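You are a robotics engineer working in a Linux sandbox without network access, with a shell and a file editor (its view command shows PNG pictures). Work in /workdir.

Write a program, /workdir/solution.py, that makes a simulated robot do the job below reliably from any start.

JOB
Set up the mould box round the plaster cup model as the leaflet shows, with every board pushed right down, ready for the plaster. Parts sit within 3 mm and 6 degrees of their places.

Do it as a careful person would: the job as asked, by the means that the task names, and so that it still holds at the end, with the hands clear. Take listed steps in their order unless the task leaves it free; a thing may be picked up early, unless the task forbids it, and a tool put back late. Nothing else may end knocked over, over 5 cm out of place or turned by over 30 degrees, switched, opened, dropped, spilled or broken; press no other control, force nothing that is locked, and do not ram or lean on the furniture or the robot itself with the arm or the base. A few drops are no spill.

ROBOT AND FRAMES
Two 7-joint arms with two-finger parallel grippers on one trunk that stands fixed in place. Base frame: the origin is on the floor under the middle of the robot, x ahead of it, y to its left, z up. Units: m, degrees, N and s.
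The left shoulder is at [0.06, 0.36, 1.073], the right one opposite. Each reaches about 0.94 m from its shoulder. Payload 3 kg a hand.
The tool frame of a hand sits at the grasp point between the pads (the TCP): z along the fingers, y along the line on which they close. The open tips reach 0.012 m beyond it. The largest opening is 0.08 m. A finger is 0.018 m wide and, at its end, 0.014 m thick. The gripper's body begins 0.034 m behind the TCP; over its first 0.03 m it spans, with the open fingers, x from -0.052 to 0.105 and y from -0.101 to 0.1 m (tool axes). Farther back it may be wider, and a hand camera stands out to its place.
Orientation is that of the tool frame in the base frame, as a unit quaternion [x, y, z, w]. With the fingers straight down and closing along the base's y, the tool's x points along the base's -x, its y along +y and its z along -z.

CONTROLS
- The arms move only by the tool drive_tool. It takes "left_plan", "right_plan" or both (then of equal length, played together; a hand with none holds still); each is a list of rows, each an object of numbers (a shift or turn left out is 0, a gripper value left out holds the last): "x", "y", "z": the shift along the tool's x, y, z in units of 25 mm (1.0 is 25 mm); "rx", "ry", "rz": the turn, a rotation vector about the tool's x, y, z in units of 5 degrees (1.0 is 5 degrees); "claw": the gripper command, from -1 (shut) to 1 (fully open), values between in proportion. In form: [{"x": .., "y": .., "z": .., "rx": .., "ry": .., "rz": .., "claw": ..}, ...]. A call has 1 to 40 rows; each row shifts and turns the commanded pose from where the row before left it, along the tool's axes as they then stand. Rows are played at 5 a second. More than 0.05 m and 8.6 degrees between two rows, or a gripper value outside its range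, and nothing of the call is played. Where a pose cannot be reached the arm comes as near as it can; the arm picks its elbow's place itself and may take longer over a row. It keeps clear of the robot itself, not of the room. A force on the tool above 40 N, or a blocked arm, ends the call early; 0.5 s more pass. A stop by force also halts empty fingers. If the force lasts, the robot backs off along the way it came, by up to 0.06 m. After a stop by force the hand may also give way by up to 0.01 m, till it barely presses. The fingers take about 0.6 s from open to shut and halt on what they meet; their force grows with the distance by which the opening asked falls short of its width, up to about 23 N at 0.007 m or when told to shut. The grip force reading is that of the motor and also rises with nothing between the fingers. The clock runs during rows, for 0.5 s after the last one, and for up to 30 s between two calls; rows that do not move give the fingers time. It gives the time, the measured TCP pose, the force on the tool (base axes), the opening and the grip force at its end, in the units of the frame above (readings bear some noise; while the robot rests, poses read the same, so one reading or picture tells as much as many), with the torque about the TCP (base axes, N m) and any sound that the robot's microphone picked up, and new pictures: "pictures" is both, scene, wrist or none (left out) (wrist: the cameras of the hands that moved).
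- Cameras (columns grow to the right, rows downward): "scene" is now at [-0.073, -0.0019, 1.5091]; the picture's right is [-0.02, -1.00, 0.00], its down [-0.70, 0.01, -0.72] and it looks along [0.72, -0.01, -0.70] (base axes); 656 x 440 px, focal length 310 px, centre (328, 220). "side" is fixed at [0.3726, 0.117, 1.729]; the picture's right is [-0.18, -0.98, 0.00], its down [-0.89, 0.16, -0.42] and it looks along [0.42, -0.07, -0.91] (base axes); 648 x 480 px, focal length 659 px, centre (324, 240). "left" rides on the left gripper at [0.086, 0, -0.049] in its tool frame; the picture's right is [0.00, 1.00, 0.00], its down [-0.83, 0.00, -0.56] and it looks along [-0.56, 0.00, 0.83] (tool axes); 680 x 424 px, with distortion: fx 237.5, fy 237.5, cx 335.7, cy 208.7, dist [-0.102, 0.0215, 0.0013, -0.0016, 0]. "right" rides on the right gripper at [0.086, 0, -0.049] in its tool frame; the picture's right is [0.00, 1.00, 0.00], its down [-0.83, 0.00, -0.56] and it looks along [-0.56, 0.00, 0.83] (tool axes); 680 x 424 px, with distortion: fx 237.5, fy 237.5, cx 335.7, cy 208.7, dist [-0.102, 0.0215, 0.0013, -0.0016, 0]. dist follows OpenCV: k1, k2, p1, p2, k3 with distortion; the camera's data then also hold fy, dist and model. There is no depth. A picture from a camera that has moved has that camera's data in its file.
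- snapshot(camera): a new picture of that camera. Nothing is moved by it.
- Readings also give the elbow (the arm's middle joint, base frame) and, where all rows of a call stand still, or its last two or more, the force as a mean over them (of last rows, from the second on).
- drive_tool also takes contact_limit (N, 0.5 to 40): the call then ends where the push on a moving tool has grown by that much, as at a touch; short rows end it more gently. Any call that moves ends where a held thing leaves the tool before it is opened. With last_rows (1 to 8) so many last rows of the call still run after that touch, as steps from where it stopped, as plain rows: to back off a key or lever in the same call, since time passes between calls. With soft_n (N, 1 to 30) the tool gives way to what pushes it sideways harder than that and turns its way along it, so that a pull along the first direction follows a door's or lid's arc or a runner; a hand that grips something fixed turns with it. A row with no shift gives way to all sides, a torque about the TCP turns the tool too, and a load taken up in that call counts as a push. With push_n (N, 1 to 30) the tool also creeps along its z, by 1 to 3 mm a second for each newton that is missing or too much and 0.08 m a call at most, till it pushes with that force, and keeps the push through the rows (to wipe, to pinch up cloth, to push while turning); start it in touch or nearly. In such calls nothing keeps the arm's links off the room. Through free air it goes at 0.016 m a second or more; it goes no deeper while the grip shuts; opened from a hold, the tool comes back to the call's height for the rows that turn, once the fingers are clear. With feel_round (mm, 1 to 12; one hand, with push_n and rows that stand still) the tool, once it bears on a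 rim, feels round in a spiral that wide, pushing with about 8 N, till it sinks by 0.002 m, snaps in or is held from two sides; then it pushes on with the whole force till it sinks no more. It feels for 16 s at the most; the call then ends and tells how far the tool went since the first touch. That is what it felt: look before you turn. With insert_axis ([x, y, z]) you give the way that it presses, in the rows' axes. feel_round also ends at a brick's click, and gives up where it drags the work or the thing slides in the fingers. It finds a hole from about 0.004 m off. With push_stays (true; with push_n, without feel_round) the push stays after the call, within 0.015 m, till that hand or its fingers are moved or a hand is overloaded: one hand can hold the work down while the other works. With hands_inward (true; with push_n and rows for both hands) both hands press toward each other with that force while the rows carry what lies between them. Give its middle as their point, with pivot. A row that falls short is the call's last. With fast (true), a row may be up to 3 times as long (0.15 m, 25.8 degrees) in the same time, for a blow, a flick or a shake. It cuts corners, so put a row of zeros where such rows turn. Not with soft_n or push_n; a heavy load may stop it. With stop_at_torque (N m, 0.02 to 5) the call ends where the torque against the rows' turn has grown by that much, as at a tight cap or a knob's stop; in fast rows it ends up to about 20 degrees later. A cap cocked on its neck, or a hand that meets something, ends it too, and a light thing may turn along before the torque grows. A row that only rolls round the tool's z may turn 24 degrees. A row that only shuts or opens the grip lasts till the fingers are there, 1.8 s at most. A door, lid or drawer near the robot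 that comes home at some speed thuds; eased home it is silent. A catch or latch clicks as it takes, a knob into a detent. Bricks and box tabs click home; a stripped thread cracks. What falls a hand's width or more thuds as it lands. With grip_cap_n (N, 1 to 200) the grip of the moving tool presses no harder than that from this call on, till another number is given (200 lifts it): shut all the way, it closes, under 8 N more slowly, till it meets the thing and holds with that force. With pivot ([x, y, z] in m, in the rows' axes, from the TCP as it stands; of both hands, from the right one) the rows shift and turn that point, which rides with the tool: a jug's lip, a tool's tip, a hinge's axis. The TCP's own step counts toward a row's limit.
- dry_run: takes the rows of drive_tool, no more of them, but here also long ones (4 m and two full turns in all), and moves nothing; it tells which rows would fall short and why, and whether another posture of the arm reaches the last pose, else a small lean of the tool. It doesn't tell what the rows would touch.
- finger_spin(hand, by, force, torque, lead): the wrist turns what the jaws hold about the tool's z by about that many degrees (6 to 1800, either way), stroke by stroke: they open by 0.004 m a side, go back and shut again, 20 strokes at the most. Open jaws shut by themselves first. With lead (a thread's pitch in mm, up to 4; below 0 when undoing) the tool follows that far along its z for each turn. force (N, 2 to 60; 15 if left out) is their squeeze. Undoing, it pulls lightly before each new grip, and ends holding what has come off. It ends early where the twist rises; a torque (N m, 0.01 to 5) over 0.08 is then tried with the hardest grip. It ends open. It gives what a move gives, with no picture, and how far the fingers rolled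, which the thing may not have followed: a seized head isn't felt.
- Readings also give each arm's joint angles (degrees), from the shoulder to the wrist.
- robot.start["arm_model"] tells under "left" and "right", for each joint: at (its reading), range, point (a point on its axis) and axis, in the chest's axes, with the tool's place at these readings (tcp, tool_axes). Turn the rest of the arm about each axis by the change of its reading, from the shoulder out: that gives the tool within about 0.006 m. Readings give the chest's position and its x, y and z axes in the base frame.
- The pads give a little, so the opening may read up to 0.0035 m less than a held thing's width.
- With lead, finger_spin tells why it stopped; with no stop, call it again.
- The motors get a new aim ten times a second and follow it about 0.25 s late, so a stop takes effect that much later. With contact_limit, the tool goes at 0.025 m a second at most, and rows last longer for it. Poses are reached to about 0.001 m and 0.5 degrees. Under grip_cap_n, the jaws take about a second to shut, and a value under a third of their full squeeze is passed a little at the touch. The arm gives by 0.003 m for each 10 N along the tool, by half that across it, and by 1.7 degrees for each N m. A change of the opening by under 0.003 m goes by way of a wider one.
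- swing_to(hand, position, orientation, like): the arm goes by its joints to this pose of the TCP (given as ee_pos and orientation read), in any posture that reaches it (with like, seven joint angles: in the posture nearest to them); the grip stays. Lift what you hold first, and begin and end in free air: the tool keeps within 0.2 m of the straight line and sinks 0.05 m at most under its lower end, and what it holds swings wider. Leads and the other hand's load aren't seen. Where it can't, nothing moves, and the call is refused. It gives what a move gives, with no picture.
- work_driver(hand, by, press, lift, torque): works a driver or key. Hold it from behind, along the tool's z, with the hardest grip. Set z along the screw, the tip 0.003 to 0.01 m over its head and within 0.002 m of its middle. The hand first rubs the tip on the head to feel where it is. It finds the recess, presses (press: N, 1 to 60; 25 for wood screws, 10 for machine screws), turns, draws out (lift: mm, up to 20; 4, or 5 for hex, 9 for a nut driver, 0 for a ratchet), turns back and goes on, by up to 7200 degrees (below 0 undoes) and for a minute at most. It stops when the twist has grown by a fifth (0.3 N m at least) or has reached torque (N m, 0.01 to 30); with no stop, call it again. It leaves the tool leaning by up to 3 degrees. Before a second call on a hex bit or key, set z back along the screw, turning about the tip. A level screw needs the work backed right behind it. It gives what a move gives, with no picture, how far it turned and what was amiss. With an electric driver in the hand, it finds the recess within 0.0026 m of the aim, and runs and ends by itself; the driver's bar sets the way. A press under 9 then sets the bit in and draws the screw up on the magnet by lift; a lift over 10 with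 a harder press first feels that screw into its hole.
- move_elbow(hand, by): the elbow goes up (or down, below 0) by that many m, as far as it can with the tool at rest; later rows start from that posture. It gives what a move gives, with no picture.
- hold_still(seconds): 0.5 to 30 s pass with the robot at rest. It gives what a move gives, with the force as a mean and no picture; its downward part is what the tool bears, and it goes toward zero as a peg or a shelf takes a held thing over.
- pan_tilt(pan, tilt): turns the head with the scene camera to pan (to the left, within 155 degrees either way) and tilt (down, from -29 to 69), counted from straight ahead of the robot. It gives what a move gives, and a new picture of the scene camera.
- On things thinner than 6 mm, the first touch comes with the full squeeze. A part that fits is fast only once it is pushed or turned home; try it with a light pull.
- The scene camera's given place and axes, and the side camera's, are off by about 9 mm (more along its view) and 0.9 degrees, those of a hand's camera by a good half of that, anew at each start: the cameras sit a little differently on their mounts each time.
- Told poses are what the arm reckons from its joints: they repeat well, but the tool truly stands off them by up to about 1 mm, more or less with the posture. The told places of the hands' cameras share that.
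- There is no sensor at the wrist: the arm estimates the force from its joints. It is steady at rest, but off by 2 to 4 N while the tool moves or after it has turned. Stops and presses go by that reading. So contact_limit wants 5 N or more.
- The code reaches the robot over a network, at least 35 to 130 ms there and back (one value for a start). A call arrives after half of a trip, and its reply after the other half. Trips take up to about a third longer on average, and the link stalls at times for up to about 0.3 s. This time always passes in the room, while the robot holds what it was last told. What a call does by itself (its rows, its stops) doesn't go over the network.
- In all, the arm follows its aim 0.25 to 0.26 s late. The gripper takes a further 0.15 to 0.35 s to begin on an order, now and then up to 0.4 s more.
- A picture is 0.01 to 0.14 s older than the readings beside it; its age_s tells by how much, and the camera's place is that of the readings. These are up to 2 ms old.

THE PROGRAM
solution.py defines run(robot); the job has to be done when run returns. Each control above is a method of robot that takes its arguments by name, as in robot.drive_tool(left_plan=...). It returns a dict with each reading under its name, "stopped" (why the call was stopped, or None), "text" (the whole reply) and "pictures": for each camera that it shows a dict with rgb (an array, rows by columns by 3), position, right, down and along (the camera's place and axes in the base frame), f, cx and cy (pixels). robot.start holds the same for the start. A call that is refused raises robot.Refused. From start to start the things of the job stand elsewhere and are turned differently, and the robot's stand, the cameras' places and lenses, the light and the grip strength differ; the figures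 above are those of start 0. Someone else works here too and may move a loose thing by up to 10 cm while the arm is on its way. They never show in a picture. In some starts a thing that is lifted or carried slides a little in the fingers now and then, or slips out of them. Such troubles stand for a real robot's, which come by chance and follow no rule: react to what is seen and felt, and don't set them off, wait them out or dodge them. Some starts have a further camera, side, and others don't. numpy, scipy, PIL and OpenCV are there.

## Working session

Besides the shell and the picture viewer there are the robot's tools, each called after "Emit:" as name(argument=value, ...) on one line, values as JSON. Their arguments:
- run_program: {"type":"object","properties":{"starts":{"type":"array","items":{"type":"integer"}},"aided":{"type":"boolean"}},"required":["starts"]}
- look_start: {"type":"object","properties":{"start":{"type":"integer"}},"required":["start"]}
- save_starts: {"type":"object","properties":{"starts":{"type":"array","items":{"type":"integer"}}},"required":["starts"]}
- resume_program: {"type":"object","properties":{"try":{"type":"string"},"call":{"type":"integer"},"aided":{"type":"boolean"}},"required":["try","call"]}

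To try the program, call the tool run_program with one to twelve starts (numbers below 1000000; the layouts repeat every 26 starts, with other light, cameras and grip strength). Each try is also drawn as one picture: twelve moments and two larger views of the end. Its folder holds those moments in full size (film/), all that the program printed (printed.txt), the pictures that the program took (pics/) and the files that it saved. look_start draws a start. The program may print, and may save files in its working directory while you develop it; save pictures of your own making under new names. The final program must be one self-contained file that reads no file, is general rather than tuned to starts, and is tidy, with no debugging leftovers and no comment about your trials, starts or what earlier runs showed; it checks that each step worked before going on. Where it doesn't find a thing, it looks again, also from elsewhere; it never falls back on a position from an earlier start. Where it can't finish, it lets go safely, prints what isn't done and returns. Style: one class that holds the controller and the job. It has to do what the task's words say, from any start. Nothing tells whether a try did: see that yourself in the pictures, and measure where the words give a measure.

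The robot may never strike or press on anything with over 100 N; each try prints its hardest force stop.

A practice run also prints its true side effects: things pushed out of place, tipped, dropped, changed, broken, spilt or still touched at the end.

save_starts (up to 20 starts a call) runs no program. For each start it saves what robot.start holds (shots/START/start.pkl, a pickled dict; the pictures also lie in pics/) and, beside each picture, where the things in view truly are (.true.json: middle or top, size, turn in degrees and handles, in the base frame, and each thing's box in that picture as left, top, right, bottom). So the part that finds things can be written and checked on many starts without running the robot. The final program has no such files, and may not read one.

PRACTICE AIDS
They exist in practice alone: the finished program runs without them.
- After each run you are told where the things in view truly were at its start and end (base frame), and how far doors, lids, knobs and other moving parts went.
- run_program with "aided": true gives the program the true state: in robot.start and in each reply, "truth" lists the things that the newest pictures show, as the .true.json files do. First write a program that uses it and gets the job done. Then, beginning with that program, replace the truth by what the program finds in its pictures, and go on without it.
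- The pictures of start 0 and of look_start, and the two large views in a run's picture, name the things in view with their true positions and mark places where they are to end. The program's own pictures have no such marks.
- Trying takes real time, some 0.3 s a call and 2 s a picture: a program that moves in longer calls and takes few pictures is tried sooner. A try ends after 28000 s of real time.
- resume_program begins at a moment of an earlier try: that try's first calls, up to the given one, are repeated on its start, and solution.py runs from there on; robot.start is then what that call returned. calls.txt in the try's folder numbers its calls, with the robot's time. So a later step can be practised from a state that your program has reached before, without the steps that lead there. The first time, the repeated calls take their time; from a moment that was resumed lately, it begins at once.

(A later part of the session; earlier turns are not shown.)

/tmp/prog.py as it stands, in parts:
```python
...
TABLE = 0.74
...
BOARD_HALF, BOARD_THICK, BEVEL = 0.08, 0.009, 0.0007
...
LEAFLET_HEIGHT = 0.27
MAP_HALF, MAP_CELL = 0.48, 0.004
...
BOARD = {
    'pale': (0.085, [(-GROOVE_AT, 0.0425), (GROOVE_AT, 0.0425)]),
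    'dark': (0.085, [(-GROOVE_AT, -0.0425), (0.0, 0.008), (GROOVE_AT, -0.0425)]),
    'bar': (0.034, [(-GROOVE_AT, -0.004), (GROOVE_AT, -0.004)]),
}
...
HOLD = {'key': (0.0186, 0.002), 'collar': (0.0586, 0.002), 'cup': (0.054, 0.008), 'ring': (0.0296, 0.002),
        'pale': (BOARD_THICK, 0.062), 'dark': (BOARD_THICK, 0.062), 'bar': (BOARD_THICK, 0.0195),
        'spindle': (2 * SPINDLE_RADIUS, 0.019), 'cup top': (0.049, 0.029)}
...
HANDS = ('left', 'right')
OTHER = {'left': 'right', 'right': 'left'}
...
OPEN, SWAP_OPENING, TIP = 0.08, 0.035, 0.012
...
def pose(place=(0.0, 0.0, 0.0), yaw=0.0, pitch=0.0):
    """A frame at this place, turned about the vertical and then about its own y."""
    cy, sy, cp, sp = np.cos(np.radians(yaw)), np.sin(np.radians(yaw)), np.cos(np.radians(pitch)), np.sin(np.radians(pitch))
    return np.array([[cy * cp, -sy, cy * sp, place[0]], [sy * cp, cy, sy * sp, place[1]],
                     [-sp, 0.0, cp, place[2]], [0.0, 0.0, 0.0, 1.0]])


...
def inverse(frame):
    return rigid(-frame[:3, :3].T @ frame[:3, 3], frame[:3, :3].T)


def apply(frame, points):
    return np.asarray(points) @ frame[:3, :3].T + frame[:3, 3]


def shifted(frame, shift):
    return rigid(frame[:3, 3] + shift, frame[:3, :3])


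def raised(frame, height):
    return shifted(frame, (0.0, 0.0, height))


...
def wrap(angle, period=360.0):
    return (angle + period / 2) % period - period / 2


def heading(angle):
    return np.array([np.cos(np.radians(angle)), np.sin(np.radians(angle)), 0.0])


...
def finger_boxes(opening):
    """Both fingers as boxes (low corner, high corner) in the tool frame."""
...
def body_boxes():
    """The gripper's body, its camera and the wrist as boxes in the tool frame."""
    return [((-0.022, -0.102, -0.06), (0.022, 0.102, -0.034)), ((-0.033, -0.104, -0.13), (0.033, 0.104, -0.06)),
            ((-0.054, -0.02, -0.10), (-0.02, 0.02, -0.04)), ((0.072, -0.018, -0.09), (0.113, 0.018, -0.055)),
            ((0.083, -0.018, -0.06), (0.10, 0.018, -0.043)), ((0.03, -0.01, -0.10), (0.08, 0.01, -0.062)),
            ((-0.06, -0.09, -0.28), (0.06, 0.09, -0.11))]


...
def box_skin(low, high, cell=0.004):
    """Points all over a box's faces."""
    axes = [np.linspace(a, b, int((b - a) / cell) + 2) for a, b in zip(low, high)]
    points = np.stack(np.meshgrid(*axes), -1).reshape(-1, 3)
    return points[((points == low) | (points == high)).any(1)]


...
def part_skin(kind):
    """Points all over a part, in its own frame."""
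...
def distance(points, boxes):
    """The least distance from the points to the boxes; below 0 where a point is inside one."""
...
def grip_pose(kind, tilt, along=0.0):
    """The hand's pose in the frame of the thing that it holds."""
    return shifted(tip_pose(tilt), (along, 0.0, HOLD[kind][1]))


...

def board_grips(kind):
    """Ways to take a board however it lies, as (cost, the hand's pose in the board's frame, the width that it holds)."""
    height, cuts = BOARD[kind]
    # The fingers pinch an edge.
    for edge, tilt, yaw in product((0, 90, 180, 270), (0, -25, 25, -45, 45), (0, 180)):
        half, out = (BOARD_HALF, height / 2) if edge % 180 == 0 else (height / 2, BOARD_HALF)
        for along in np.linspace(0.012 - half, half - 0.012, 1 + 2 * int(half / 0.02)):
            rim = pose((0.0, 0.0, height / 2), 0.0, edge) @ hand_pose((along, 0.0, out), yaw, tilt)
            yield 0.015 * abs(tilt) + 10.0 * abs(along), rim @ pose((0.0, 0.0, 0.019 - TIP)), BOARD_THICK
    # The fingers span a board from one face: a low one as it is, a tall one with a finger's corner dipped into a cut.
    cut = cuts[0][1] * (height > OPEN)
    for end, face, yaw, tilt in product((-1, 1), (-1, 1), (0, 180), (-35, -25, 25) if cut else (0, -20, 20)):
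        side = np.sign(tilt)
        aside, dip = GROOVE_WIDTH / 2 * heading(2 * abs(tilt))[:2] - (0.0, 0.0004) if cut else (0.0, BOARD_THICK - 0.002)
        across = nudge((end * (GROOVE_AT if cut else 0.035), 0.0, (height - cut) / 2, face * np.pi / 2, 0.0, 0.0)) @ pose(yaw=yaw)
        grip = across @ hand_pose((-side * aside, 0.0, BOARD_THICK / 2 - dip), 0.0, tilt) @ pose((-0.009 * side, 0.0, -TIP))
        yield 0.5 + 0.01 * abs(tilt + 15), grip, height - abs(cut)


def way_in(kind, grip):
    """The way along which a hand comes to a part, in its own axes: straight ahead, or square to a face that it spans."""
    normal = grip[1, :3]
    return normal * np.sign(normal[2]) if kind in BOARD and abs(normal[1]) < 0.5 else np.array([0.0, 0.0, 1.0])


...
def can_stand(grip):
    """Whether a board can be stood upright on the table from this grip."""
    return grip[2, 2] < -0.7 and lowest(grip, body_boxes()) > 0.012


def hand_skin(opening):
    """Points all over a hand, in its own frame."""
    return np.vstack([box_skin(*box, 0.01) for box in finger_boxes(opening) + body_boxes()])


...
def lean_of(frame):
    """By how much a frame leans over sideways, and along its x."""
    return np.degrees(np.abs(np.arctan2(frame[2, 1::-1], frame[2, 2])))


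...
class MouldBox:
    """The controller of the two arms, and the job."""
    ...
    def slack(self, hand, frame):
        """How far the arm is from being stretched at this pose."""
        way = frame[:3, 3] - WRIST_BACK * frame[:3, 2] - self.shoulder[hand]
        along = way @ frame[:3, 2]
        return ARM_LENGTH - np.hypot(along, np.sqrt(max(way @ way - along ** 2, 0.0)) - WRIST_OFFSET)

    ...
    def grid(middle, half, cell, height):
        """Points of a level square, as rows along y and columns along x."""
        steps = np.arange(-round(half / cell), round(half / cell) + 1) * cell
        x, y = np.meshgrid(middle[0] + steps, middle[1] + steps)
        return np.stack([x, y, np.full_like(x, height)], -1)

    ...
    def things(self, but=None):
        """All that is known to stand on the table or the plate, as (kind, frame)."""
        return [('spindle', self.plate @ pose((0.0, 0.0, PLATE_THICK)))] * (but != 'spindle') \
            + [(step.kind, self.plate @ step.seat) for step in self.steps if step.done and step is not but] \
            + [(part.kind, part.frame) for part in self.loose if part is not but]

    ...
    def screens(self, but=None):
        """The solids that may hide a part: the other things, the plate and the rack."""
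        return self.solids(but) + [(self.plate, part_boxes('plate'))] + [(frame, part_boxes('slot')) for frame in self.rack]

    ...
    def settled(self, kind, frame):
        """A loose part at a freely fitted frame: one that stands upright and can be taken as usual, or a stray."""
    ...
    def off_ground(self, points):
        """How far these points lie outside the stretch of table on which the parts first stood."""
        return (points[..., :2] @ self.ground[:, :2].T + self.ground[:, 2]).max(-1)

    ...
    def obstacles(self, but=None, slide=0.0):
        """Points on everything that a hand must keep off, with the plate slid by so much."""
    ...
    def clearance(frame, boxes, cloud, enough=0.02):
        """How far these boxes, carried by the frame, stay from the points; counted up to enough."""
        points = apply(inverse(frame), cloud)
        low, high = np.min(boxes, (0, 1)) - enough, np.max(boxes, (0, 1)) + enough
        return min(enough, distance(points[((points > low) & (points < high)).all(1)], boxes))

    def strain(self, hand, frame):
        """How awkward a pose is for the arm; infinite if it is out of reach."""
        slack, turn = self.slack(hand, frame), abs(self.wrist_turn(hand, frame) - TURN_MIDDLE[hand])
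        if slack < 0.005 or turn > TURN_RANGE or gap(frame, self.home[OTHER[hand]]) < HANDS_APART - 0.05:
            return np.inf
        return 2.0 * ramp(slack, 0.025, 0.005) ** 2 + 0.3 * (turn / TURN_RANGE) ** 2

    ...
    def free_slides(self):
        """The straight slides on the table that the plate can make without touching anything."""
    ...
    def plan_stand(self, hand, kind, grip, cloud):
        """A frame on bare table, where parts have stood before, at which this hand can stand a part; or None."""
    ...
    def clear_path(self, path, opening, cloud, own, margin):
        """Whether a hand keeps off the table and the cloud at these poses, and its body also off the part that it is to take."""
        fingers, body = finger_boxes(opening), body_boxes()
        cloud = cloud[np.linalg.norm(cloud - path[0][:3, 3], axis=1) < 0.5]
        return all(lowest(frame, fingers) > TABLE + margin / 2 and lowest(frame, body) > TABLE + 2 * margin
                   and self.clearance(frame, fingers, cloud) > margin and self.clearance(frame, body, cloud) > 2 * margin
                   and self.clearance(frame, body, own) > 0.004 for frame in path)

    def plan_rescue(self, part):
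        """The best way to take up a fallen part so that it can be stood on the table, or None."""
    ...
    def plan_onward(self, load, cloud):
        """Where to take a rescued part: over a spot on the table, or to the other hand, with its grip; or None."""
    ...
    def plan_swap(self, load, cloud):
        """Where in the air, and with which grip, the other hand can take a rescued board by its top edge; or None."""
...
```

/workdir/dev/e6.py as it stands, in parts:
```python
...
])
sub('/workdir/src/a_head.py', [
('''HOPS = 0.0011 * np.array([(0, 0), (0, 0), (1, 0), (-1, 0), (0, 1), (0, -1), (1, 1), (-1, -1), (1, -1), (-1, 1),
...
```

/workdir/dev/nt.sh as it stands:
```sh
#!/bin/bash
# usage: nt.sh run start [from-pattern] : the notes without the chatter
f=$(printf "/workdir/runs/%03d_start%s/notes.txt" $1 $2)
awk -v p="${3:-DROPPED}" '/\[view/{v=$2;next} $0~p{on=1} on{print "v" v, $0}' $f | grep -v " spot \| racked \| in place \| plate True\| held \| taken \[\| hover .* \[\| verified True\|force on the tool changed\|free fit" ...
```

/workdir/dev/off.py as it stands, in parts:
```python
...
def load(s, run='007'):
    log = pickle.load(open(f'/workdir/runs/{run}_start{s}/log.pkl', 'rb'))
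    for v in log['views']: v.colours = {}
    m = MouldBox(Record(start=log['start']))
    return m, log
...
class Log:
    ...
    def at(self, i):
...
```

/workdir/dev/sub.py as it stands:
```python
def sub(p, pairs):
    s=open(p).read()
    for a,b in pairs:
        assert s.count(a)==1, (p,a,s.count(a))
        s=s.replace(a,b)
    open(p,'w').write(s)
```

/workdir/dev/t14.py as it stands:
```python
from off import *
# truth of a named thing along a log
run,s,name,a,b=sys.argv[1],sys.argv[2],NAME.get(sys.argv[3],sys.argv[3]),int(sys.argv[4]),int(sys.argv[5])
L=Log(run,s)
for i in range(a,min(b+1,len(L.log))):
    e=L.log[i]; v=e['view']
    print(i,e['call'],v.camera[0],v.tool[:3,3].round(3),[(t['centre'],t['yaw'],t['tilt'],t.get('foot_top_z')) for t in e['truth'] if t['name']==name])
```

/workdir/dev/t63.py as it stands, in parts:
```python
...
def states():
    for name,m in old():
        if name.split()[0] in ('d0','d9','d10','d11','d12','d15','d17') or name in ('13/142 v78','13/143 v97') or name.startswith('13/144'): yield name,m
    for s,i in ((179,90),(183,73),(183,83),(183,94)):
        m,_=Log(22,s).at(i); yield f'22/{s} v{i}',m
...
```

```bash
cd /workdir/dev && ./nt.sh 23 183 survey | grep -v "elbow\|PUSH\|grasp" | head -70
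```

```text
v4 11 397.9 survey {} [0.661 0.064] [('pale', ([ 0.742, -0.059, 0.763]), ([-0.233, -0.965 , 0.119]))]
v4 13 416.6 RESCUE pale None
v4 13 416.6 RESCUE bar None
v4 13 416.6 DRAW OUT pale [0.041 0.016 0. ] 0.400 0.000
v4 18 429.4 touched [-0.000 0.001 0.000] [0.4 2.2 2. ]
v4 19 433.5 drawn [1.8 1.8 1.2]
v9 35 452.0 stray fits pale [(0.74, 813)]
v9 35 452.0 survey {} [0.661 0.064 ] [('pale', ([ 0.759, -0.055, 0.759]), ([0.193, 0.966, 0.166]))]
v9 36 474.8 RESCUE pale None
v9 36 474.8 RESCUE bar None
v9 36 474.8 DRAW OUT pale [0.041 0.016 0. ] 0.400 0.001
v9 42 487.4 touched [-0.000 -0.000 0.001] [ 0.7 -1. 0.3]
v9 43 492.8 drawn [ 0.5 -1.8 0.4]
v14 60 511.6 stray fits pale [(0.77, 866)]
v14 60 511.6 survey {} [0.661 0.063] [('pale', ([ 0.771, -0.054, 0.758]), ([0.179, 0.977, 0.113]))]
v14 64 532.7 RESCUE pale None
v14 64 532.7 RESCUE bar None
v14 64 532.7 DRAW OUT pale [0.041 0.016 0. ] 0.400 0.001
v14 69 545.2 touched [-0.000 -0.000 -0.000] [0.6 1. 2. ]
v14 70 549.4 drawn [-0.5 1.7 1.6]
v19 85 566.5 stray fits pale [(0.75, 856)]
v19 85 566.5 survey {} [0.661 0.064 ] [('pale', ([ 0.788, -0.048, 0.756]), ([-0.155, -0.980, 0.120]))]
v19 87 584.1 RESCUE pale None
v19 87 584.1 RESCUE bar None
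v19 87 584.1 DRAW OUT pale [0.041 0.016 0. ] 0.400 0.004
v19 92 597.2 touched [ 0.000 -0.001 -0.000] [0.3 0.3 1. ]
v19 93 601.4 drawn [-0.4 -0.8 1.3]
v24 110 619.6 stray fits pale [(0.75, 896)]
v24 110 619.6 survey {} [0.661 0.063] [('pale', ([ 0.802, -0.043 , 0.756]), ([-0.146, -0.983, 0.106]))]
v24 112 641.7 RESCUE pale None
v24 112 641.7 RESCUE bar None
v24 112 641.7 DRAW OUT pale [0.041 0.016 0. ] 0.400 0.158
v24 118 656.1 touched [-0.000 -0.000 0.002] [-0.8 -0.3 0.1]
v24 119 658.9 drawn [-2. -0.3 0.7]
v29 137 680.6 stray fits pale [(0.81, 927)]
v29 137 680.6 survey {} [0.661 0.063] [('pale', ([ 0.813, -0.039, 0.755]), ([-0.136, -0.988 , 0.072]))]
v29 140 699.3 RESCUE pale None
v29 140 699.3 RESCUE bar None
v29 140 699.3 DRAW OUT pale [0.044 0.005 0. ] 0.400 0.357
v29 146 714.1 touched [0.000 0.002 0.000] [1.1 1.5 0.3]
v29 147 717.0 drawn [ 0.1 -0.8 0.1]
v34 164 739.2 stray fits pale [(0.73, 831)]
v34 164 739.2 survey {} [0.661 0.063] [('pale', ([ 0.831, -0.037, 0.753]), ([-0.121, -0.988 , 0.094]))]
v34 165 759.4 RESCUE pale None
v34 165 759.4 RESCUE bar None
v34 165 759.4 DRAW OUT pale [ 0.044 -0.006 0. ] 0.400 inf
v34 165 759.4 DRAW OUT pale [ 0.044 -0.006 0. ] 0.800 inf
v34 165 759.4 DRAW OUT pale [ 0.044 -0.006 0. ] 0.000 0.558
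v34 172 778.0 touched [0. 0.001 0.000] [-0.1 2. 1.1]
v34 173 780.7 drawn [ 0.6 0.5 -1.6]
v39 190 803.4 stray fits pale [(0.84, 853)]
v39 190 803.4 survey {} [0.661 0.063] [('pale', ([ 0.843, -0.039, 0.744]), ([ 0.003, -0.999, -0.013]))]
v39 192 822.9 RESCUE pale None
v39 192 822.9 RESCUE bar None
v39 192 822.9 DRAW OUT pale [0.041 0.016 0. ] 0.400 inf
v39 192 822.9 DRAW OUT pale [0.041 0.016 0. ] 0.800 inf
v39 192 822.9 DRAW OUT pale [0.041 0.016 0. ] 0.000 inf
v39 192 822.9 DRAW OUT pale [0.041 0.016 0. ] 1.200 inf
v39 192 822.9 DRAW OUT pale [0.041 0.016 0. ] -0.500 0.299
v39 200 843.0 touched [-0.002 -0.001 -0.000] [-0.1 -1. 0.7]
v39 201 845.8 drawn [-1.9 -2.5 5.4]
v44 218 867.4 stray fits pale [(0.92, 1059)]
v44 218 867.4 survey {} [0.661 0.063] [('pale', ([ 0.861, -0.031, 0.744]), ([ 0.004, -1. , -0.006]))]
v44 221 892.2 RESCUE pale None
v44 221 892.2 RESCUE bar None
v44 221 892.2 DRAW OUT pale [0.041 0.016 0. ] 0.400 inf
v44 221 892.2 DRAW OUT pale [0.041 0.016 0. ] 0.800 inf
v44 221 892.2 DRAW OUT pale [0.041 0.016 0. ] 0.000 inf
v44 221 892.2 DRAW OUT pale [0.041 0.016 0. ] 1.200 inf
v44 221 892.2 DRAW OUT pale [0.041 0.016 0. ] -0.500 1.901
```

View /workdir/runs/023_start183/film.png

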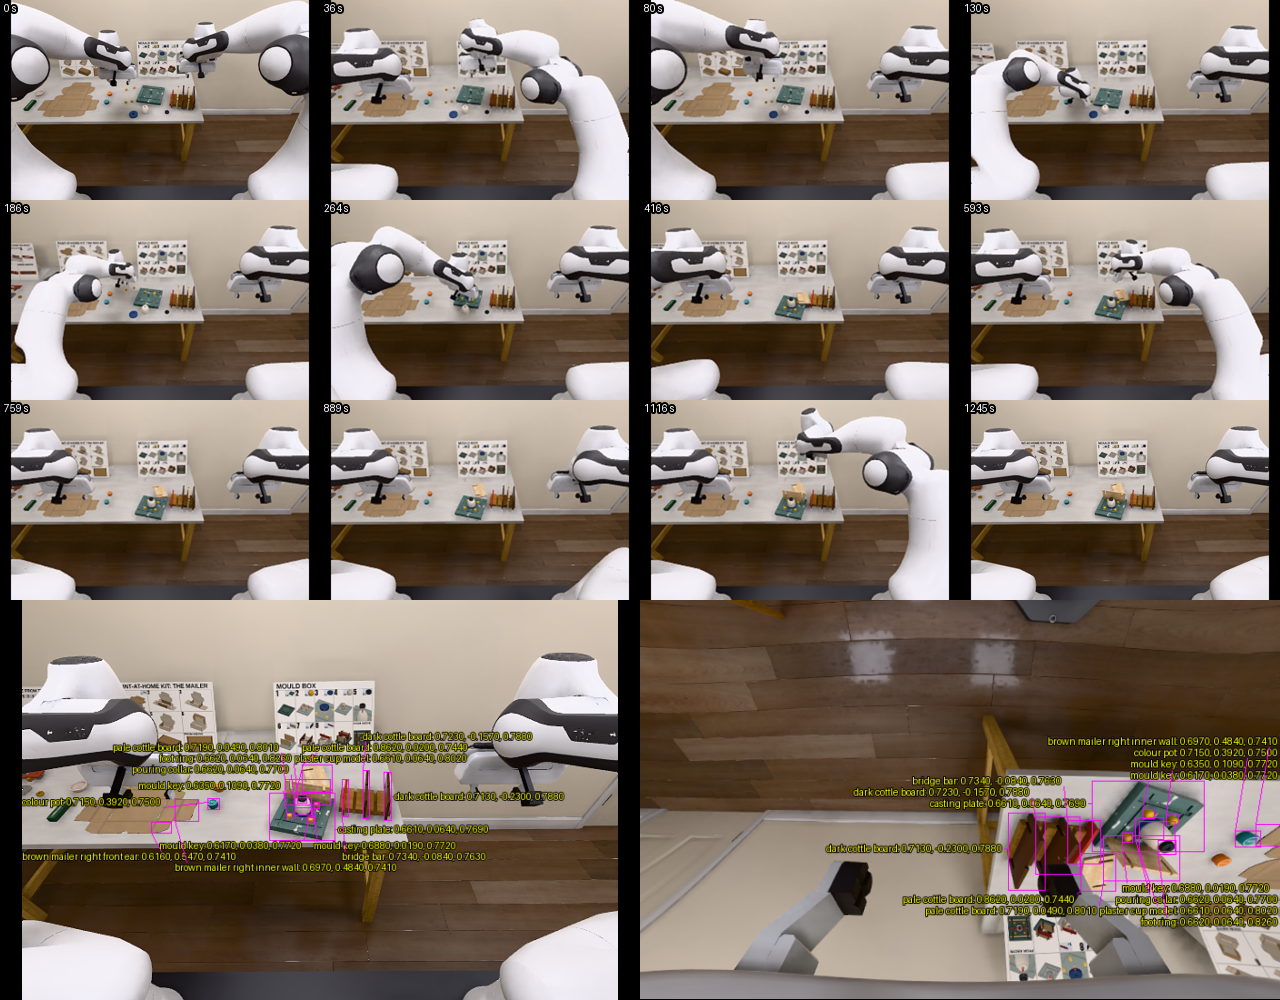

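```bash
cd /workdir/dev && cat > t65.py <<'EOF'
from off import *
def why(m,part):
    kind=part.kind; c=Counter(); own=apply(part.frame,part_skin(kind))
    groups={'clutter':m.clutter,'rack':np.vstack([apply(f,part_skin('slot')) for f in m.rack]),'plate':apply(m.plate,part_skin('plate')),
      'leaflet':apply(m.leaflet, box_skin((-0.004, -0.5, 0.0), (-0.003, 0.5, LEAFLET_HEIGHT + 0.04), 0.012))}
    for k,f in m.things(part): groups[k]=np.vstack([groups.get(k,np.zeros((0,3))),apply(f,part_skin(k))])
    cloud=np.vstack(list(groups.values()))
    for (cost,grip,width),hand in product(board_grips(kind),HANDS):
        pick=part.frame@grip
        if pick[2,2]>=-.3: continue
        typ='pinch' if width==BOARD_THICK else 'span'
        plan=Record(cost=cost,kind=kind,hand=hand,grip=grip,width=width,opening=min(OPEN,width+.013))
        path=[pick@pose(-b*way_in(kind,grip)) for b in (0,.012,.025,.04)]; path+=[raised(path[-1],u) for u in (.02,.045,.08)]
        if not m.clear_path(path,plan.opening,np.zeros((1,3)),own,.002): c[typ,'table/own']+=1; continue
        bad=tuple(k for k,g in groups.items() if not m.clear_path(path,plan.opening,g,own,.002))
        if m.strain(hand,pick)==np.inf: c[typ,'reach' if m.slack(hand,pick)<.005 else 'turn',bad]+=1; continue
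        if bad: c[typ,bad]+=1; continue
        c[typ,'ok' if m.plan_onward(plan,cloud) else 'onward']+=1
    return c
if __name__=='__main__':
    L=Log(sys.argv[1],sys.argv[2])
    for i in map(int,sys.argv[3:]):
        m,_=L.at(i); m.reachable=lambda *a: True
        for p in m.loose:
            if p.stray:
                print(i,p.kind,apply(p.frame,part_skin(p.kind).mean(0)),lean_of(p.frame))
                for k,v in sorted(why(m,p).items(),key=str): print('    ',k,v)
EOF
python t65.py 23 183 5 15 25 35 40 45
```

```text
5 pale [ 0.7379 -0.018   0.7686] [82.961  62.9724]
     ('span', 'reach', ('clutter', 'bar')) 3
     ('span', 'reach', ('clutter', 'rack')) 2
     ('span', 'reach', ('clutter',)) 2
     ('span', 'reach', ('dark', 'bar')) 6
     ('span', 'table/own') 2
     ('span', ('clutter', 'bar')) 3
     ('span', ('dark', 'bar')) 6
15 pale [ 0.7608 -0.0133  0.7636] [83.3515 57.5973]
     ('span', 'onward') 2
     ('span', 'reach', ('bar',)) 3
     ('span', 'reach', ('dark', 'bar')) 4
     ('span', 'reach', ()) 6
     ('span', 'table/own') 2
     ('span', ('bar',)) 1
     ('span', ('dark', 'bar')) 6
25 pale [ 0.7901 -0.0025  0.7612] [83.8011 53.9203]
     ('span', 'reach', ('clutter', 'bar')) 2
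     ('span', 'reach', ('clutter', 'rack', 'bar')) 4
     ('span', 'reach', ('leaflet',)) 2
     ('span', 'reach', ()) 10
     ('span', ('clutter', 'rack', 'dark', 'bar')) 2
     ('span', ('dark', 'bar')) 4
35 pale [0.8223 0.0034 0.7577] [84.5121 52.1036]
     ('span', 'reach', ('clutter', 'rack')) 6
     ('span', 'reach', ('leaflet',)) 2
     ('span', 'reach', ()) 10
     ('span', ('clutter', 'rack')) 4
     ('span', ('clutter', 'rack', 'dark')) 2
40 pale [0.8336 0.0017 0.7439] [ 90.7579 164.9592]
     ('span', 'reach', ('clutter', 'rack')) 6
     ('span', 'reach', ()) 12
     ('span', ('clutter', 'rack', 'bar')) 2
     ('span', ('clutter', 'rack', 'plate', 'bar')) 2
     ('span', ('clutter', 'rack', 'plate', 'cup', 'ring', 'dark', 'bar')) 2
45 pale [0.8518 0.0103 0.7441] [ 90.3724 145.9093]
     ('span', 'reach', ('leaflet',)) 4
     ('span', 'reach', ()) 14
     ('span', ('bar',)) 2
     ('span', ('clutter', 'rack', 'plate', 'bar')) 2
     ('span', ('plate', 'bar')) 2
```

```bash
cd /workdir/dev && ./nt.sh 23 183 survey | grep -v "elbow\|PUSH\|grasp\|RESCUE\|inf$\|stray fits" | sed -n 34,70p; grep -n "drawn\|touched" ../runs/020_start*/notes.txt | head -20; python t14.py 23 183 pale 0 60 | awk 'NR%5==0' | cut -c1-220
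```

```text
v44 221 892.2 DRAW OUT pale [0.041 0.016 0. ] -0.500 1.901
v44 227 907.0 touched [ 0.000 -0.001 -0.000] [-0.5 -0.8 0.1]
v44 228 908.5 drawn [-1.1 -2.1 2.9]
v49 245 930.3 survey {} [0.662 0.063] [('pale', ([ 0.867, -0.028, 0.745]), ([ 0.005, -1. , -0.008]))]
v49 248 952.8 DRAW OUT pale [0.036 0.026 0. ] -1.000 2.929
v49 253 964.6 touched [-0.000 -0.000 -0. ] [-0.4 0.6 0.9]
v49 254 966.9 drawn [ 0.3 -0.4 3.5]
v54 271 985.0 survey {} [0.661 0.063] [('pale', ([ 0.870, -0.026, 0.744]), ([-0.005, 0.999, -0.009]))]
v54 274 1007.2 STEP pale ('right', 1.811, ([-0. , 0. , 0.074]), 7.016e-15)
v63 314 1058.7 pressed pale 0.000 0.000 [-1.7 -3.4 23.7]
v69 337 1084.3 survey {} [0.661 0.064] [('pale', ([ 0.871, -0.025, 0.743]), ([ 0.009, -0.999, -0.005]))]
v69 340 1108.6 DRAW OUT pale [0.027 0.035 0. ] -1.000 3.625
v69 347 1123.8 touched [-0.000 0.001 -0.001] [ 0.4 -0.7 1.9]
v69 348 1125.5 drawn [-0.5 -1.5 5. ]
v74 366 1147.7 survey {} [0.661 0.063] [('pale', ([ 0.872, -0.022 , 0.744]), ([-0.005, 1. , -0.005]))]
v79 380 1184.7 survey {} [0.661 0.063] [('pale', ([ 0.872, -0.022, 0.744]), ([-0.005, 1. , -0.008]))]
v84 395 1220.3 survey {} [0.661 0.063] [('pale', ([ 0.872, -0.022, 0.744]), ([ 0.004, -1. , -0.002]))]
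4 11 r [0.686 0.02  1.04 ] [([0.738, -0.018, 0.768], 8.0, 83, [0.74, 0.797]), ([0.718, -0.194, 0.788], -8.0, 0, [0.746, 0.831])]
9 35 l [0.733 0.089 1.04 ] [([0.753, -0.014, 0.766], 13.0, 82, [0.74, 0.792]), ([0.718, -0.194, 0.788], -8.0, 0, [0.746, 0.831])]
14 60 r [0.685 0.021 1.041] [([0.761, -0.012, 0.763], 16.0, 84, [0.74, 0.786]), ([0.718, -0.194, 0.788], -8.0, 0, [0.746, 0.831])]
19 85 l [0.733 0.088 1.04 ] [([0.777, -0.007, 0.761], 18.0, 84, [0.74, 0.782]), ([0.718, -0.194, 0.788], -8.0, 0, [0.746, 0.831])]
24 110 r [0.685 0.021 1.04 ] [([0.791, -0.001, 0.76], 17.0, 85, [0.74, 0.779]), ([0.718, -0.194, 0.788], -8.0, 0, [0.746, 0.831])]
29 137 r [0.685 0.02  1.041] [([0.804, 0.003, 0.759], 13.0, 86, [0.74, 0.777]), ([0.718, -0.194, 0.788], -8.0, 0, [0.746, 0.831])]
34 164 l [0.734 0.087 1.04 ] [([0.824, 0.005, 0.757], 13.0, 86, [0.74, 0.774]), ([0.718, -0.194, 0.788], -8.0, 0, [0.746, 0.831])]
39 190 l [0.732 0.088 1.04 ] [([0.833, 0.002, 0.744], 13.0, 90, [0.74, 0.749]), ([0.718, -0.194, 0.788], -8.0, 0, [0.746, 0.831])]
44 218 r [0.684 0.021 1.04 ] [([0.851, 0.011, 0.744], 14.0, 90, [0.74, 0.749]), ([0.718, -0.194, 0.788], -8.0, 0, [0.746, 0.831])]
49 245 r [0.685 0.019 1.041] [([0.857, 0.013, 0.744], 14.0, 90, [0.74, 0.749]), ([0.718, -0.194, 0.788], -8.0, 0, [0.746, 0.831])]
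54 271 r [0.686 0.02  1.041] [([0.86, 0.016, 0.744], 14.0, 90, [0.74, 0.749]), ([0.718, -0.194, 0.788], -8.0, 0, [0.746, 0.831])]
59 292 r [0.72  0.049 0.846] [([0.86, 0.016, 0.744], 14.0, 90, [0.74, 0.749]), ([0.72, 0.049, 0.815], 75.0, 1, [0.771, 0.858])]
```

```bash
cd /workdir/dev && cat > t66.py <<'EOF'
from off import *
L=Log(23,183); m,_=L.at(15); m.reachable=lambda *a: True
p=[p for p in m.loose if p.stray][0]; kind=p.kind
own=apply(p.frame,part_skin(kind)); cloud=np.vstack([m.obstacles(p)]+[apply(f,part_skin('slot')) for f in m.rack])
print(m.middle,m.shoulder)
for (cost,grip,width),hand in product(board_grips(kind),HANDS):
    pick=p.frame@grip
    if pick[2,2]>=-.3 or m.strain(hand,pick)==np.inf: continue
    plan=Record(cost=cost,kind=kind,hand=hand,grip=grip,width=width,opening=min(OPEN,width+.013))
    path=[pick@pose(-b*way_in(kind,grip)) for b in (0,.012,.025,.04)]; path+=[raised(path[-1],u) for u in (.02,.045,.08)]
    if m.clear_path(path,plan.opening,cloud,own,.002):
        keep=m.middle
        for mid in (keep,(0.7,0.03,0),(0.62,0.0,0)):
            m.middle=np.array(mid); sw=m.plan_swap(plan,cloud)
            print(hand,grip[:3,3],can_stand(grip),mid,sw and sw.cost, sw and m.plan_stand(OTHER[hand],kind,sw.grip,cloud) is not None)
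        m.middle=keep
import glob
for f in sorted(glob.glob('/workdir/runs/022_start*/log.pkl')):
    d=pickle.load(open(f,'rb')); e=d['end']; m=MouldBox(Record(start=d['start'])); m.ground=e['ground']; g=m.grid(e['middle'],MAP_HALF,MAP_CELL,TABLE).reshape(-1,3)
    g=g[m.off_ground(g)<-0.03]; far=np.max([np.linalg.norm(g-s,axis=1) for s in m.shoulder.values()],0)
    print(f[-16:-8],e['middle'][:2],g[far.argmin()][:2],far.min().round(3),max(np.linalg.norm(e['middle']-s) for s in m.shoulder.values()).round(3))
EOF
python t66.py
```

```text
[0.7907 0.0723 0.7399] {'left': array([0.0601, 0.3601, 1.073 ]), 'right': array([ 0.0601, -0.3599,  1.073 ])}
right [-0.0595  0.0159  0.0213] False [0.7907 0.0723 0.7399] None None
right [-0.0595  0.0159  0.0213] False (0.7, 0.03, 0) None None
right [-0.0595  0.0159  0.0213] False (0.62, 0.0, 0) None None
right [-0.0595  0.0159  0.0213] False [0.7907 0.0723 0.7399] None None
right [-0.0595  0.0159  0.0213] False (0.7, 0.03, 0) None None
right [-0.0595  0.0159  0.0213] False (0.62, 0.0, 0) None None
start175 [0.8106 0.0764] [ 0.6466 -0.0036] 0.766 0.93
start176 [0.8153 0.0727] [0.6153 0.0007] 0.741 0.932
start177 [0.8057 0.0825] [0.6657 0.0025] 0.78 0.929
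start178 [0.7917 0.0871] [ 0.6277 -0.0009] 0.751 0.92
start179 [0.8139 0.0947] [0.6379 0.0067] 0.761 0.941
start180 [0.7913 0.0594] [0.6393 0.0034] 0.76 0.906
start181 [0.8139 0.0831] [ 0.6379 -0.0009] 0.758 0.936
start182 [0.7825 0.0465] [ 0.6505 -0.0015] 0.768 0.893
start183 [0.7907 0.0723] [0.6307 0.0003] 0.752 0.912
start184 [0.7962 0.081 ] [0.6322 0.001 ] 0.754 0.921
start185 [0.7993 0.0711] [ 0.6473 -0.0009] 0.766 0.918
start186 [0.8066 0.0934] [0.6466 0.0014] 0.765 0.935
```

```bash
cd /workdir/dev && cat > t67.py <<'EOF'
from off import *
L=Log(23,183); m,_=L.at(15); m.reachable=lambda *a: True
cloud=m.obstacles()
for kind in ('pale','dark','bar'):
  for (cost,grip,width) in board_grips(kind):
    if width==BOARD_THICK or grip[0,3]<0 or grip[1,2]>0: continue
    skin=apply(grip,hand_skin(min(OPEN,width+.013)))
    rooms=[max(m.clearance(pose(yaw=yaw)@grip_pose(kind,tilt,along),finger_boxes(SWAP_OPENING)+body_boxes(),skin,.05) for tilt in (0,-20) for yaw in (0,180) for along in al) for al in ((0,-.02,.02,-.04,.04),(-.06,.06))]
    out=[]
    for hand in HANDS:
      for mid in ((0.79,0.07,0),(0.68,0,0)):
        m.middle=np.array(mid); sw=m.plan_swap(Record(kind=kind,hand=hand,grip=grip,width=width,opening=min(OPEN,width+.013)),cloud); out.append(sw and round(sw.cost,1))
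    print(kind,grip[:3,3],grip[:3,2],grip[:3,0],np.round(rooms,3),out,flush=True)
EOF
python t67.py
```

```text
pale [0.0607 0.0153 0.0213] [-0.5736 -0.8192 -0.    ] [-0.8192  0.5736  0.    ] [0.05 0.05] [np.float64(-4.1), np.float64(-4.0), np.float64(-3.6), np.float64(-3.7)]
pale [0.0595 0.0159 0.0213] [-0.4226 -0.9063 -0.    ] [-0.9063  0.4226  0.    ] [0.05 0.05] [np.float64(-3.9), np.float64(-3.8), np.float64(-3.4), np.float64(-3.4)]
pale [0.0595 0.0159 0.0213] [ 0.4226 -0.9063 -0.    ] [-0.9063 -0.4226 -0.    ] [-0.     0.007] [None, None, None, None]
pale [0.0583 0.0153 0.0213] [ 0.5736 -0.8192 -0.    ] [0.8192 0.5736 0.    ] [-0.007 -0.002] [None, None, None, None]
pale [0.0595 0.0159 0.0213] [ 0.4226 -0.9063 -0.    ] [0.9063 0.4226 0.    ] [-0.     0.007] [None, None, None, None]
pale [0.0595 0.0159 0.0213] [-0.4226 -0.9063 -0.    ] [ 0.9063 -0.4226  0.    ] [0.05 0.05] [np.float64(-3.4), np.float64(-3.5), np.float64(-3.6), np.float64(-3.6)]
dark [0.0607 0.0153 0.0638] [-0.5736 -0.8192 -0.    ] [-0.8192  0.5736  0.    ] [0.04 0.05] [np.float64(-3.2), np.float64(-3.1), np.float64(-2.4), np.float64(-2.8)]
dark [0.0595 0.0159 0.0638] [-0.4226 -0.9063 -0.    ] [-0.9063  0.4226  0.    ] [0.038 0.047] [np.float64(-2.9), np.float64(-2.9), np.float64(-2.0), np.float64(-2.5)]
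dark [0.0595 0.0159 0.0638] [ 0.4226 -0.9063 -0.    ] [-0.9063 -0.4226 -0.    ] [-0.007 -0.004] [None, None, None, None]
dark [0.0583 0.0153 0.0638] [ 0.5736 -0.8192 -0.    ] [0.8192 0.5736 0.    ] [-0.019 -0.004] [None, None, None, None]
dark [0.0595 0.0159 0.0638] [ 0.4226 -0.9063 -0.    ] [0.9063 0.4226 0.    ] [-0.007  0.004] [None, None, None, None]
dark [0.0595 0.0159 0.0638] [-0.4226 -0.9063 -0.    ] [ 0.9063 -0.4226  0.    ] [0.038 0.05 ] [np.float64(-2.6), np.float64(-2.8), np.float64(-2.7), np.float64(-2.9)]
bar [0.035  0.0095 0.017 ] [ 0. -1. -0.] [-1. -0. -0.] [0.015 0.016] [None, None, None, None]
bar [0.0306 0.0119 0.017 ] [-0.342  -0.9397 -0.    ] [-0.9397  0.342   0.    ] [0.023 0.03 ] [np.float64(-1.3), np.float64(-1.3), np.float64(-1.4), np.float64(-1.3)]
bar [0.0394 0.0119 0.017 ] [ 0.342  -0.9397 -0.    ] [-0.9397 -0.342  -0.    ] [-0.009  0.001] [None, None, None, None]
bar [0.035  0.0095 0.017 ] [-0. -1. -0.] [ 1. -0.  0.] [0.017 0.025] [None, None, None, None]
bar [0.0394 0.0119 0.017 ] [ 0.342  -0.9397 -0.    ] [0.9397 0.342  0.    ] [-0.009  0.001] [None, None, None, None]
bar [0.0306 0.0119 0.017 ] [-0.342  -0.9397 -0.    ] [ 0.9397 -0.342   0.    ] [0.023 0.03 ] [np.float64(-1.4), np.float64(-1.5), np.float64(-2.0), np.float64(-1.9)]
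```

```bash
cd /workdir && cat > /tmp/ed42.py <<'EOF'
import sys; sys.path.insert(0,'/workdir/dev')
from sub import sub
sub('/workdir/src/a_head.py',[("rim @ pose((0.0, 0.0, 0.019 - TIP)), BOARD_THICK","rim @ pose((0.0, 0.0, min(0.019, height - HOLD[kind][1]) - TIP)), BOARD_THICK"),
("""def board_grips(kind):
""","""def board_grips(kind):
""")])
EOF
python /tmp/ed42.py; cd dev; cat > t68.py <<'EOF'
from off import *
import prog
from t63 import states
G={k:list(board_grips(k)) for k in BOARD}; prog.board_grips=lambda k:G[k]
def outward(grip,width): return width==BOARD_THICK or grip[0,3]*grip[0,2]<0
for name,m in states():
    m.reachable=lambda *a: True; m.refused=[]; m.note=lambda *a: None
    for p in m.loose:
        if p.stray and m.settled(p.kind,p.frame).stray and (not hasattr(m,'only') or any(np.allclose(f,p.frame) for f in m.only)):
            if m.plan_rescue(p): continue
            t=time.time()
            m.plan_onward=lambda load,cloud: True
            A=bool(m.plan_rescue(p))
            m.plan_onward=lambda load,cloud: outward(load.grip,load.width)
            skin=apply(p.frame,part_skin(p.kind)); here=p.frame
            def gaps(shift): return np.array([distance(apply(inverse(at),skin+shift+(0,0,.002)),b) for at,b in m.screens(p)])
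            touch=np.minimum(gaps(0.),0); B=None; free=list(range(0,360,15)); n=0
            for length in (.01,.02,.03,.045,.06,.075,.09,.105,.12):
                free=[y for y in free if (gaps(length*heading(y))-touch).min()>-.003 and m.off_ground(skin.mean(0)+length*heading(y))<max(0.02,m.off_ground(skin.mean(0)))]
                if round(length*1000)%30: continue
                for y in free:
                    p.frame=shifted(here,length*heading(y)); n+=1
                    if m.plan_rescue(p): B=(length,y); break
                p.frame=here
                if B: break
            loose=m.loose; C=[]
            for q in loose:
                d=KDTree(skin).query(apply(q.frame,part_skin(q.kind)))[0].min()
                if q is not p and d<.1:
                    m.loose=[x for x in loose if x is not q]; a=bool(m.plan_rescue(p)); m.loose=loose
                    C.append((q.kind,round(d*1000),'helps' if a else '-','can' if m.plan_rescue(q) else '-'))
            pl=m.plate; D=None; sl=[s for s in m.free_slides() if np.allclose(wrap(s,.024),0) and s.any()]
            for s in sorted(sl,key=np.linalg.norm)[:40]:
                m.plate=shifted(pl,s)
                if m.plan_rescue(p): D=s; break
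            m.plate=pl; del m.plan_onward
            print(name,p.kind,'lean %.0f %.0f'%tuple(lean_of(p.frame)),'A',A,'B',B,n,'C',C,'D',D,len(sl),'%.0fs'%(time.time()-t),flush=True)
EOF
timeout 570 python t68.py
```

```text
d0 11/128 v67 dark lean 25 14 A False B (0.03, 180) 1 C [('dark', 71, '-', 'can'), ('bar', 2, '-', '-'), ('pale', 2, 'helps', 'can')] D [0.024 0.    0.   ] 148 3s
d9 11/132 v64 pale lean 89 86 A True B None 7 C [('dark', 47, 'helps', '-'), ('pale', 50, 'helps', 'can')] D [0.024 0.    0.   ] 149 1s
d9 11/132 v64 dark lean 51 2 A False B (0.06, 240) 4 C [('dark', 27, '-', 'can'), ('bar', 2, '-', '-'), ('pale', 47, '-', 'can'), ('pale', 2, '-', 'can')] D None 149 8s
d10 11/132 v75 pale lean 89 85 A True B None 6 C [('pale', 50, 'helps', 'can'), ('dark', 47, 'helps', '-')] D [0.024 0.    0.   ] 147 1s
d10 11/132 v75 dark lean 51 2 A False B None 7 C [('bar', 2, '-', 'can'), ('pale', 47, '-', 'can'), ('dark', 21, '-', 'can'), ('pale', 2, '-', 'can')] D None 147 8s
d11 11/133 v60 dark lean 113 178 A False B None 28 C [('dark', 34, '-', 'can')] D [0.    0.072 0.   ] 20 3s
d12 11/133 v71 dark lean 115 180 A False B (0.09, 240) 33 C [('dark', 2, '-', 'can')] D None 104 6s
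d15 11/135 v91 dark lean 90 90 A True B (0.09, 270) 5 C [('dark', 50, 'helps', 'can'), ('bar', 4, 'helps', '-'), ('pale', 33, 'helps', 'can'), ('pale', 2, 'helps', 'can')] D [0.024 0.    0.   ] 183 2s
d17 11/135 v113 bar lean 92 171 A False B (0.06, 165) 36 C [('pale', 64, '-', 'can')] D None 181 2s
13/142 v78 dark lean 91 159 A False B None 14 C [('bar', 98, '-', '-'), ('dark', 34, '-', 'can')] D None 29 2s
13/143 v97 pale lean 29 0 A False B (0.03, 150) 6 C [('dark', 3, '-', '-'), ('bar', 27, '-', '-'), ('pale', 25, '-', '-')] D None 103 10s
13/144 v81 pale lean 17 13 A False B (0.03, 165) 5 C [('dark', 27, 'helps', 'can')] D None 86 7s
13/144 v87 bar lean 0 14 A False B (0.03, 90) 7 C [('pale', 53, 'helps', 'can'), ('dark', 64, 'helps', 'can')] D None 12 1s
22/179 v90 dark lean 124 179 A False B None 31 C [('bar', 2, '-', '-'), ('dark', 3, '-', '-')] D None 66 7s
22/179 v90 dark lean 8 1 A False B (0.03, 0) 1 C [('bar', 62, '-', '-'), ('dark', 3, 'helps', '-')] D None 66 7s
22/183 v73 pale lean 83 62 A False B (0.06, 15) 8 C [('dark', 72, '-', 'can'), ('bar', 2, '-', '-')] D None 122 3s
22/183 v83 pale lean 86 72 A False B (0.06, 15) 11 C [('dark', 72, '-', 'can'), ('bar', 2, '-', '-')] D None 122 3s
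22/183 v94 pale lean 89 67 A False B (0.06, 165) 6 C [('dark', 72, '-', 'can'), ('bar', 3, '-', '-')] D None 118 3s
```

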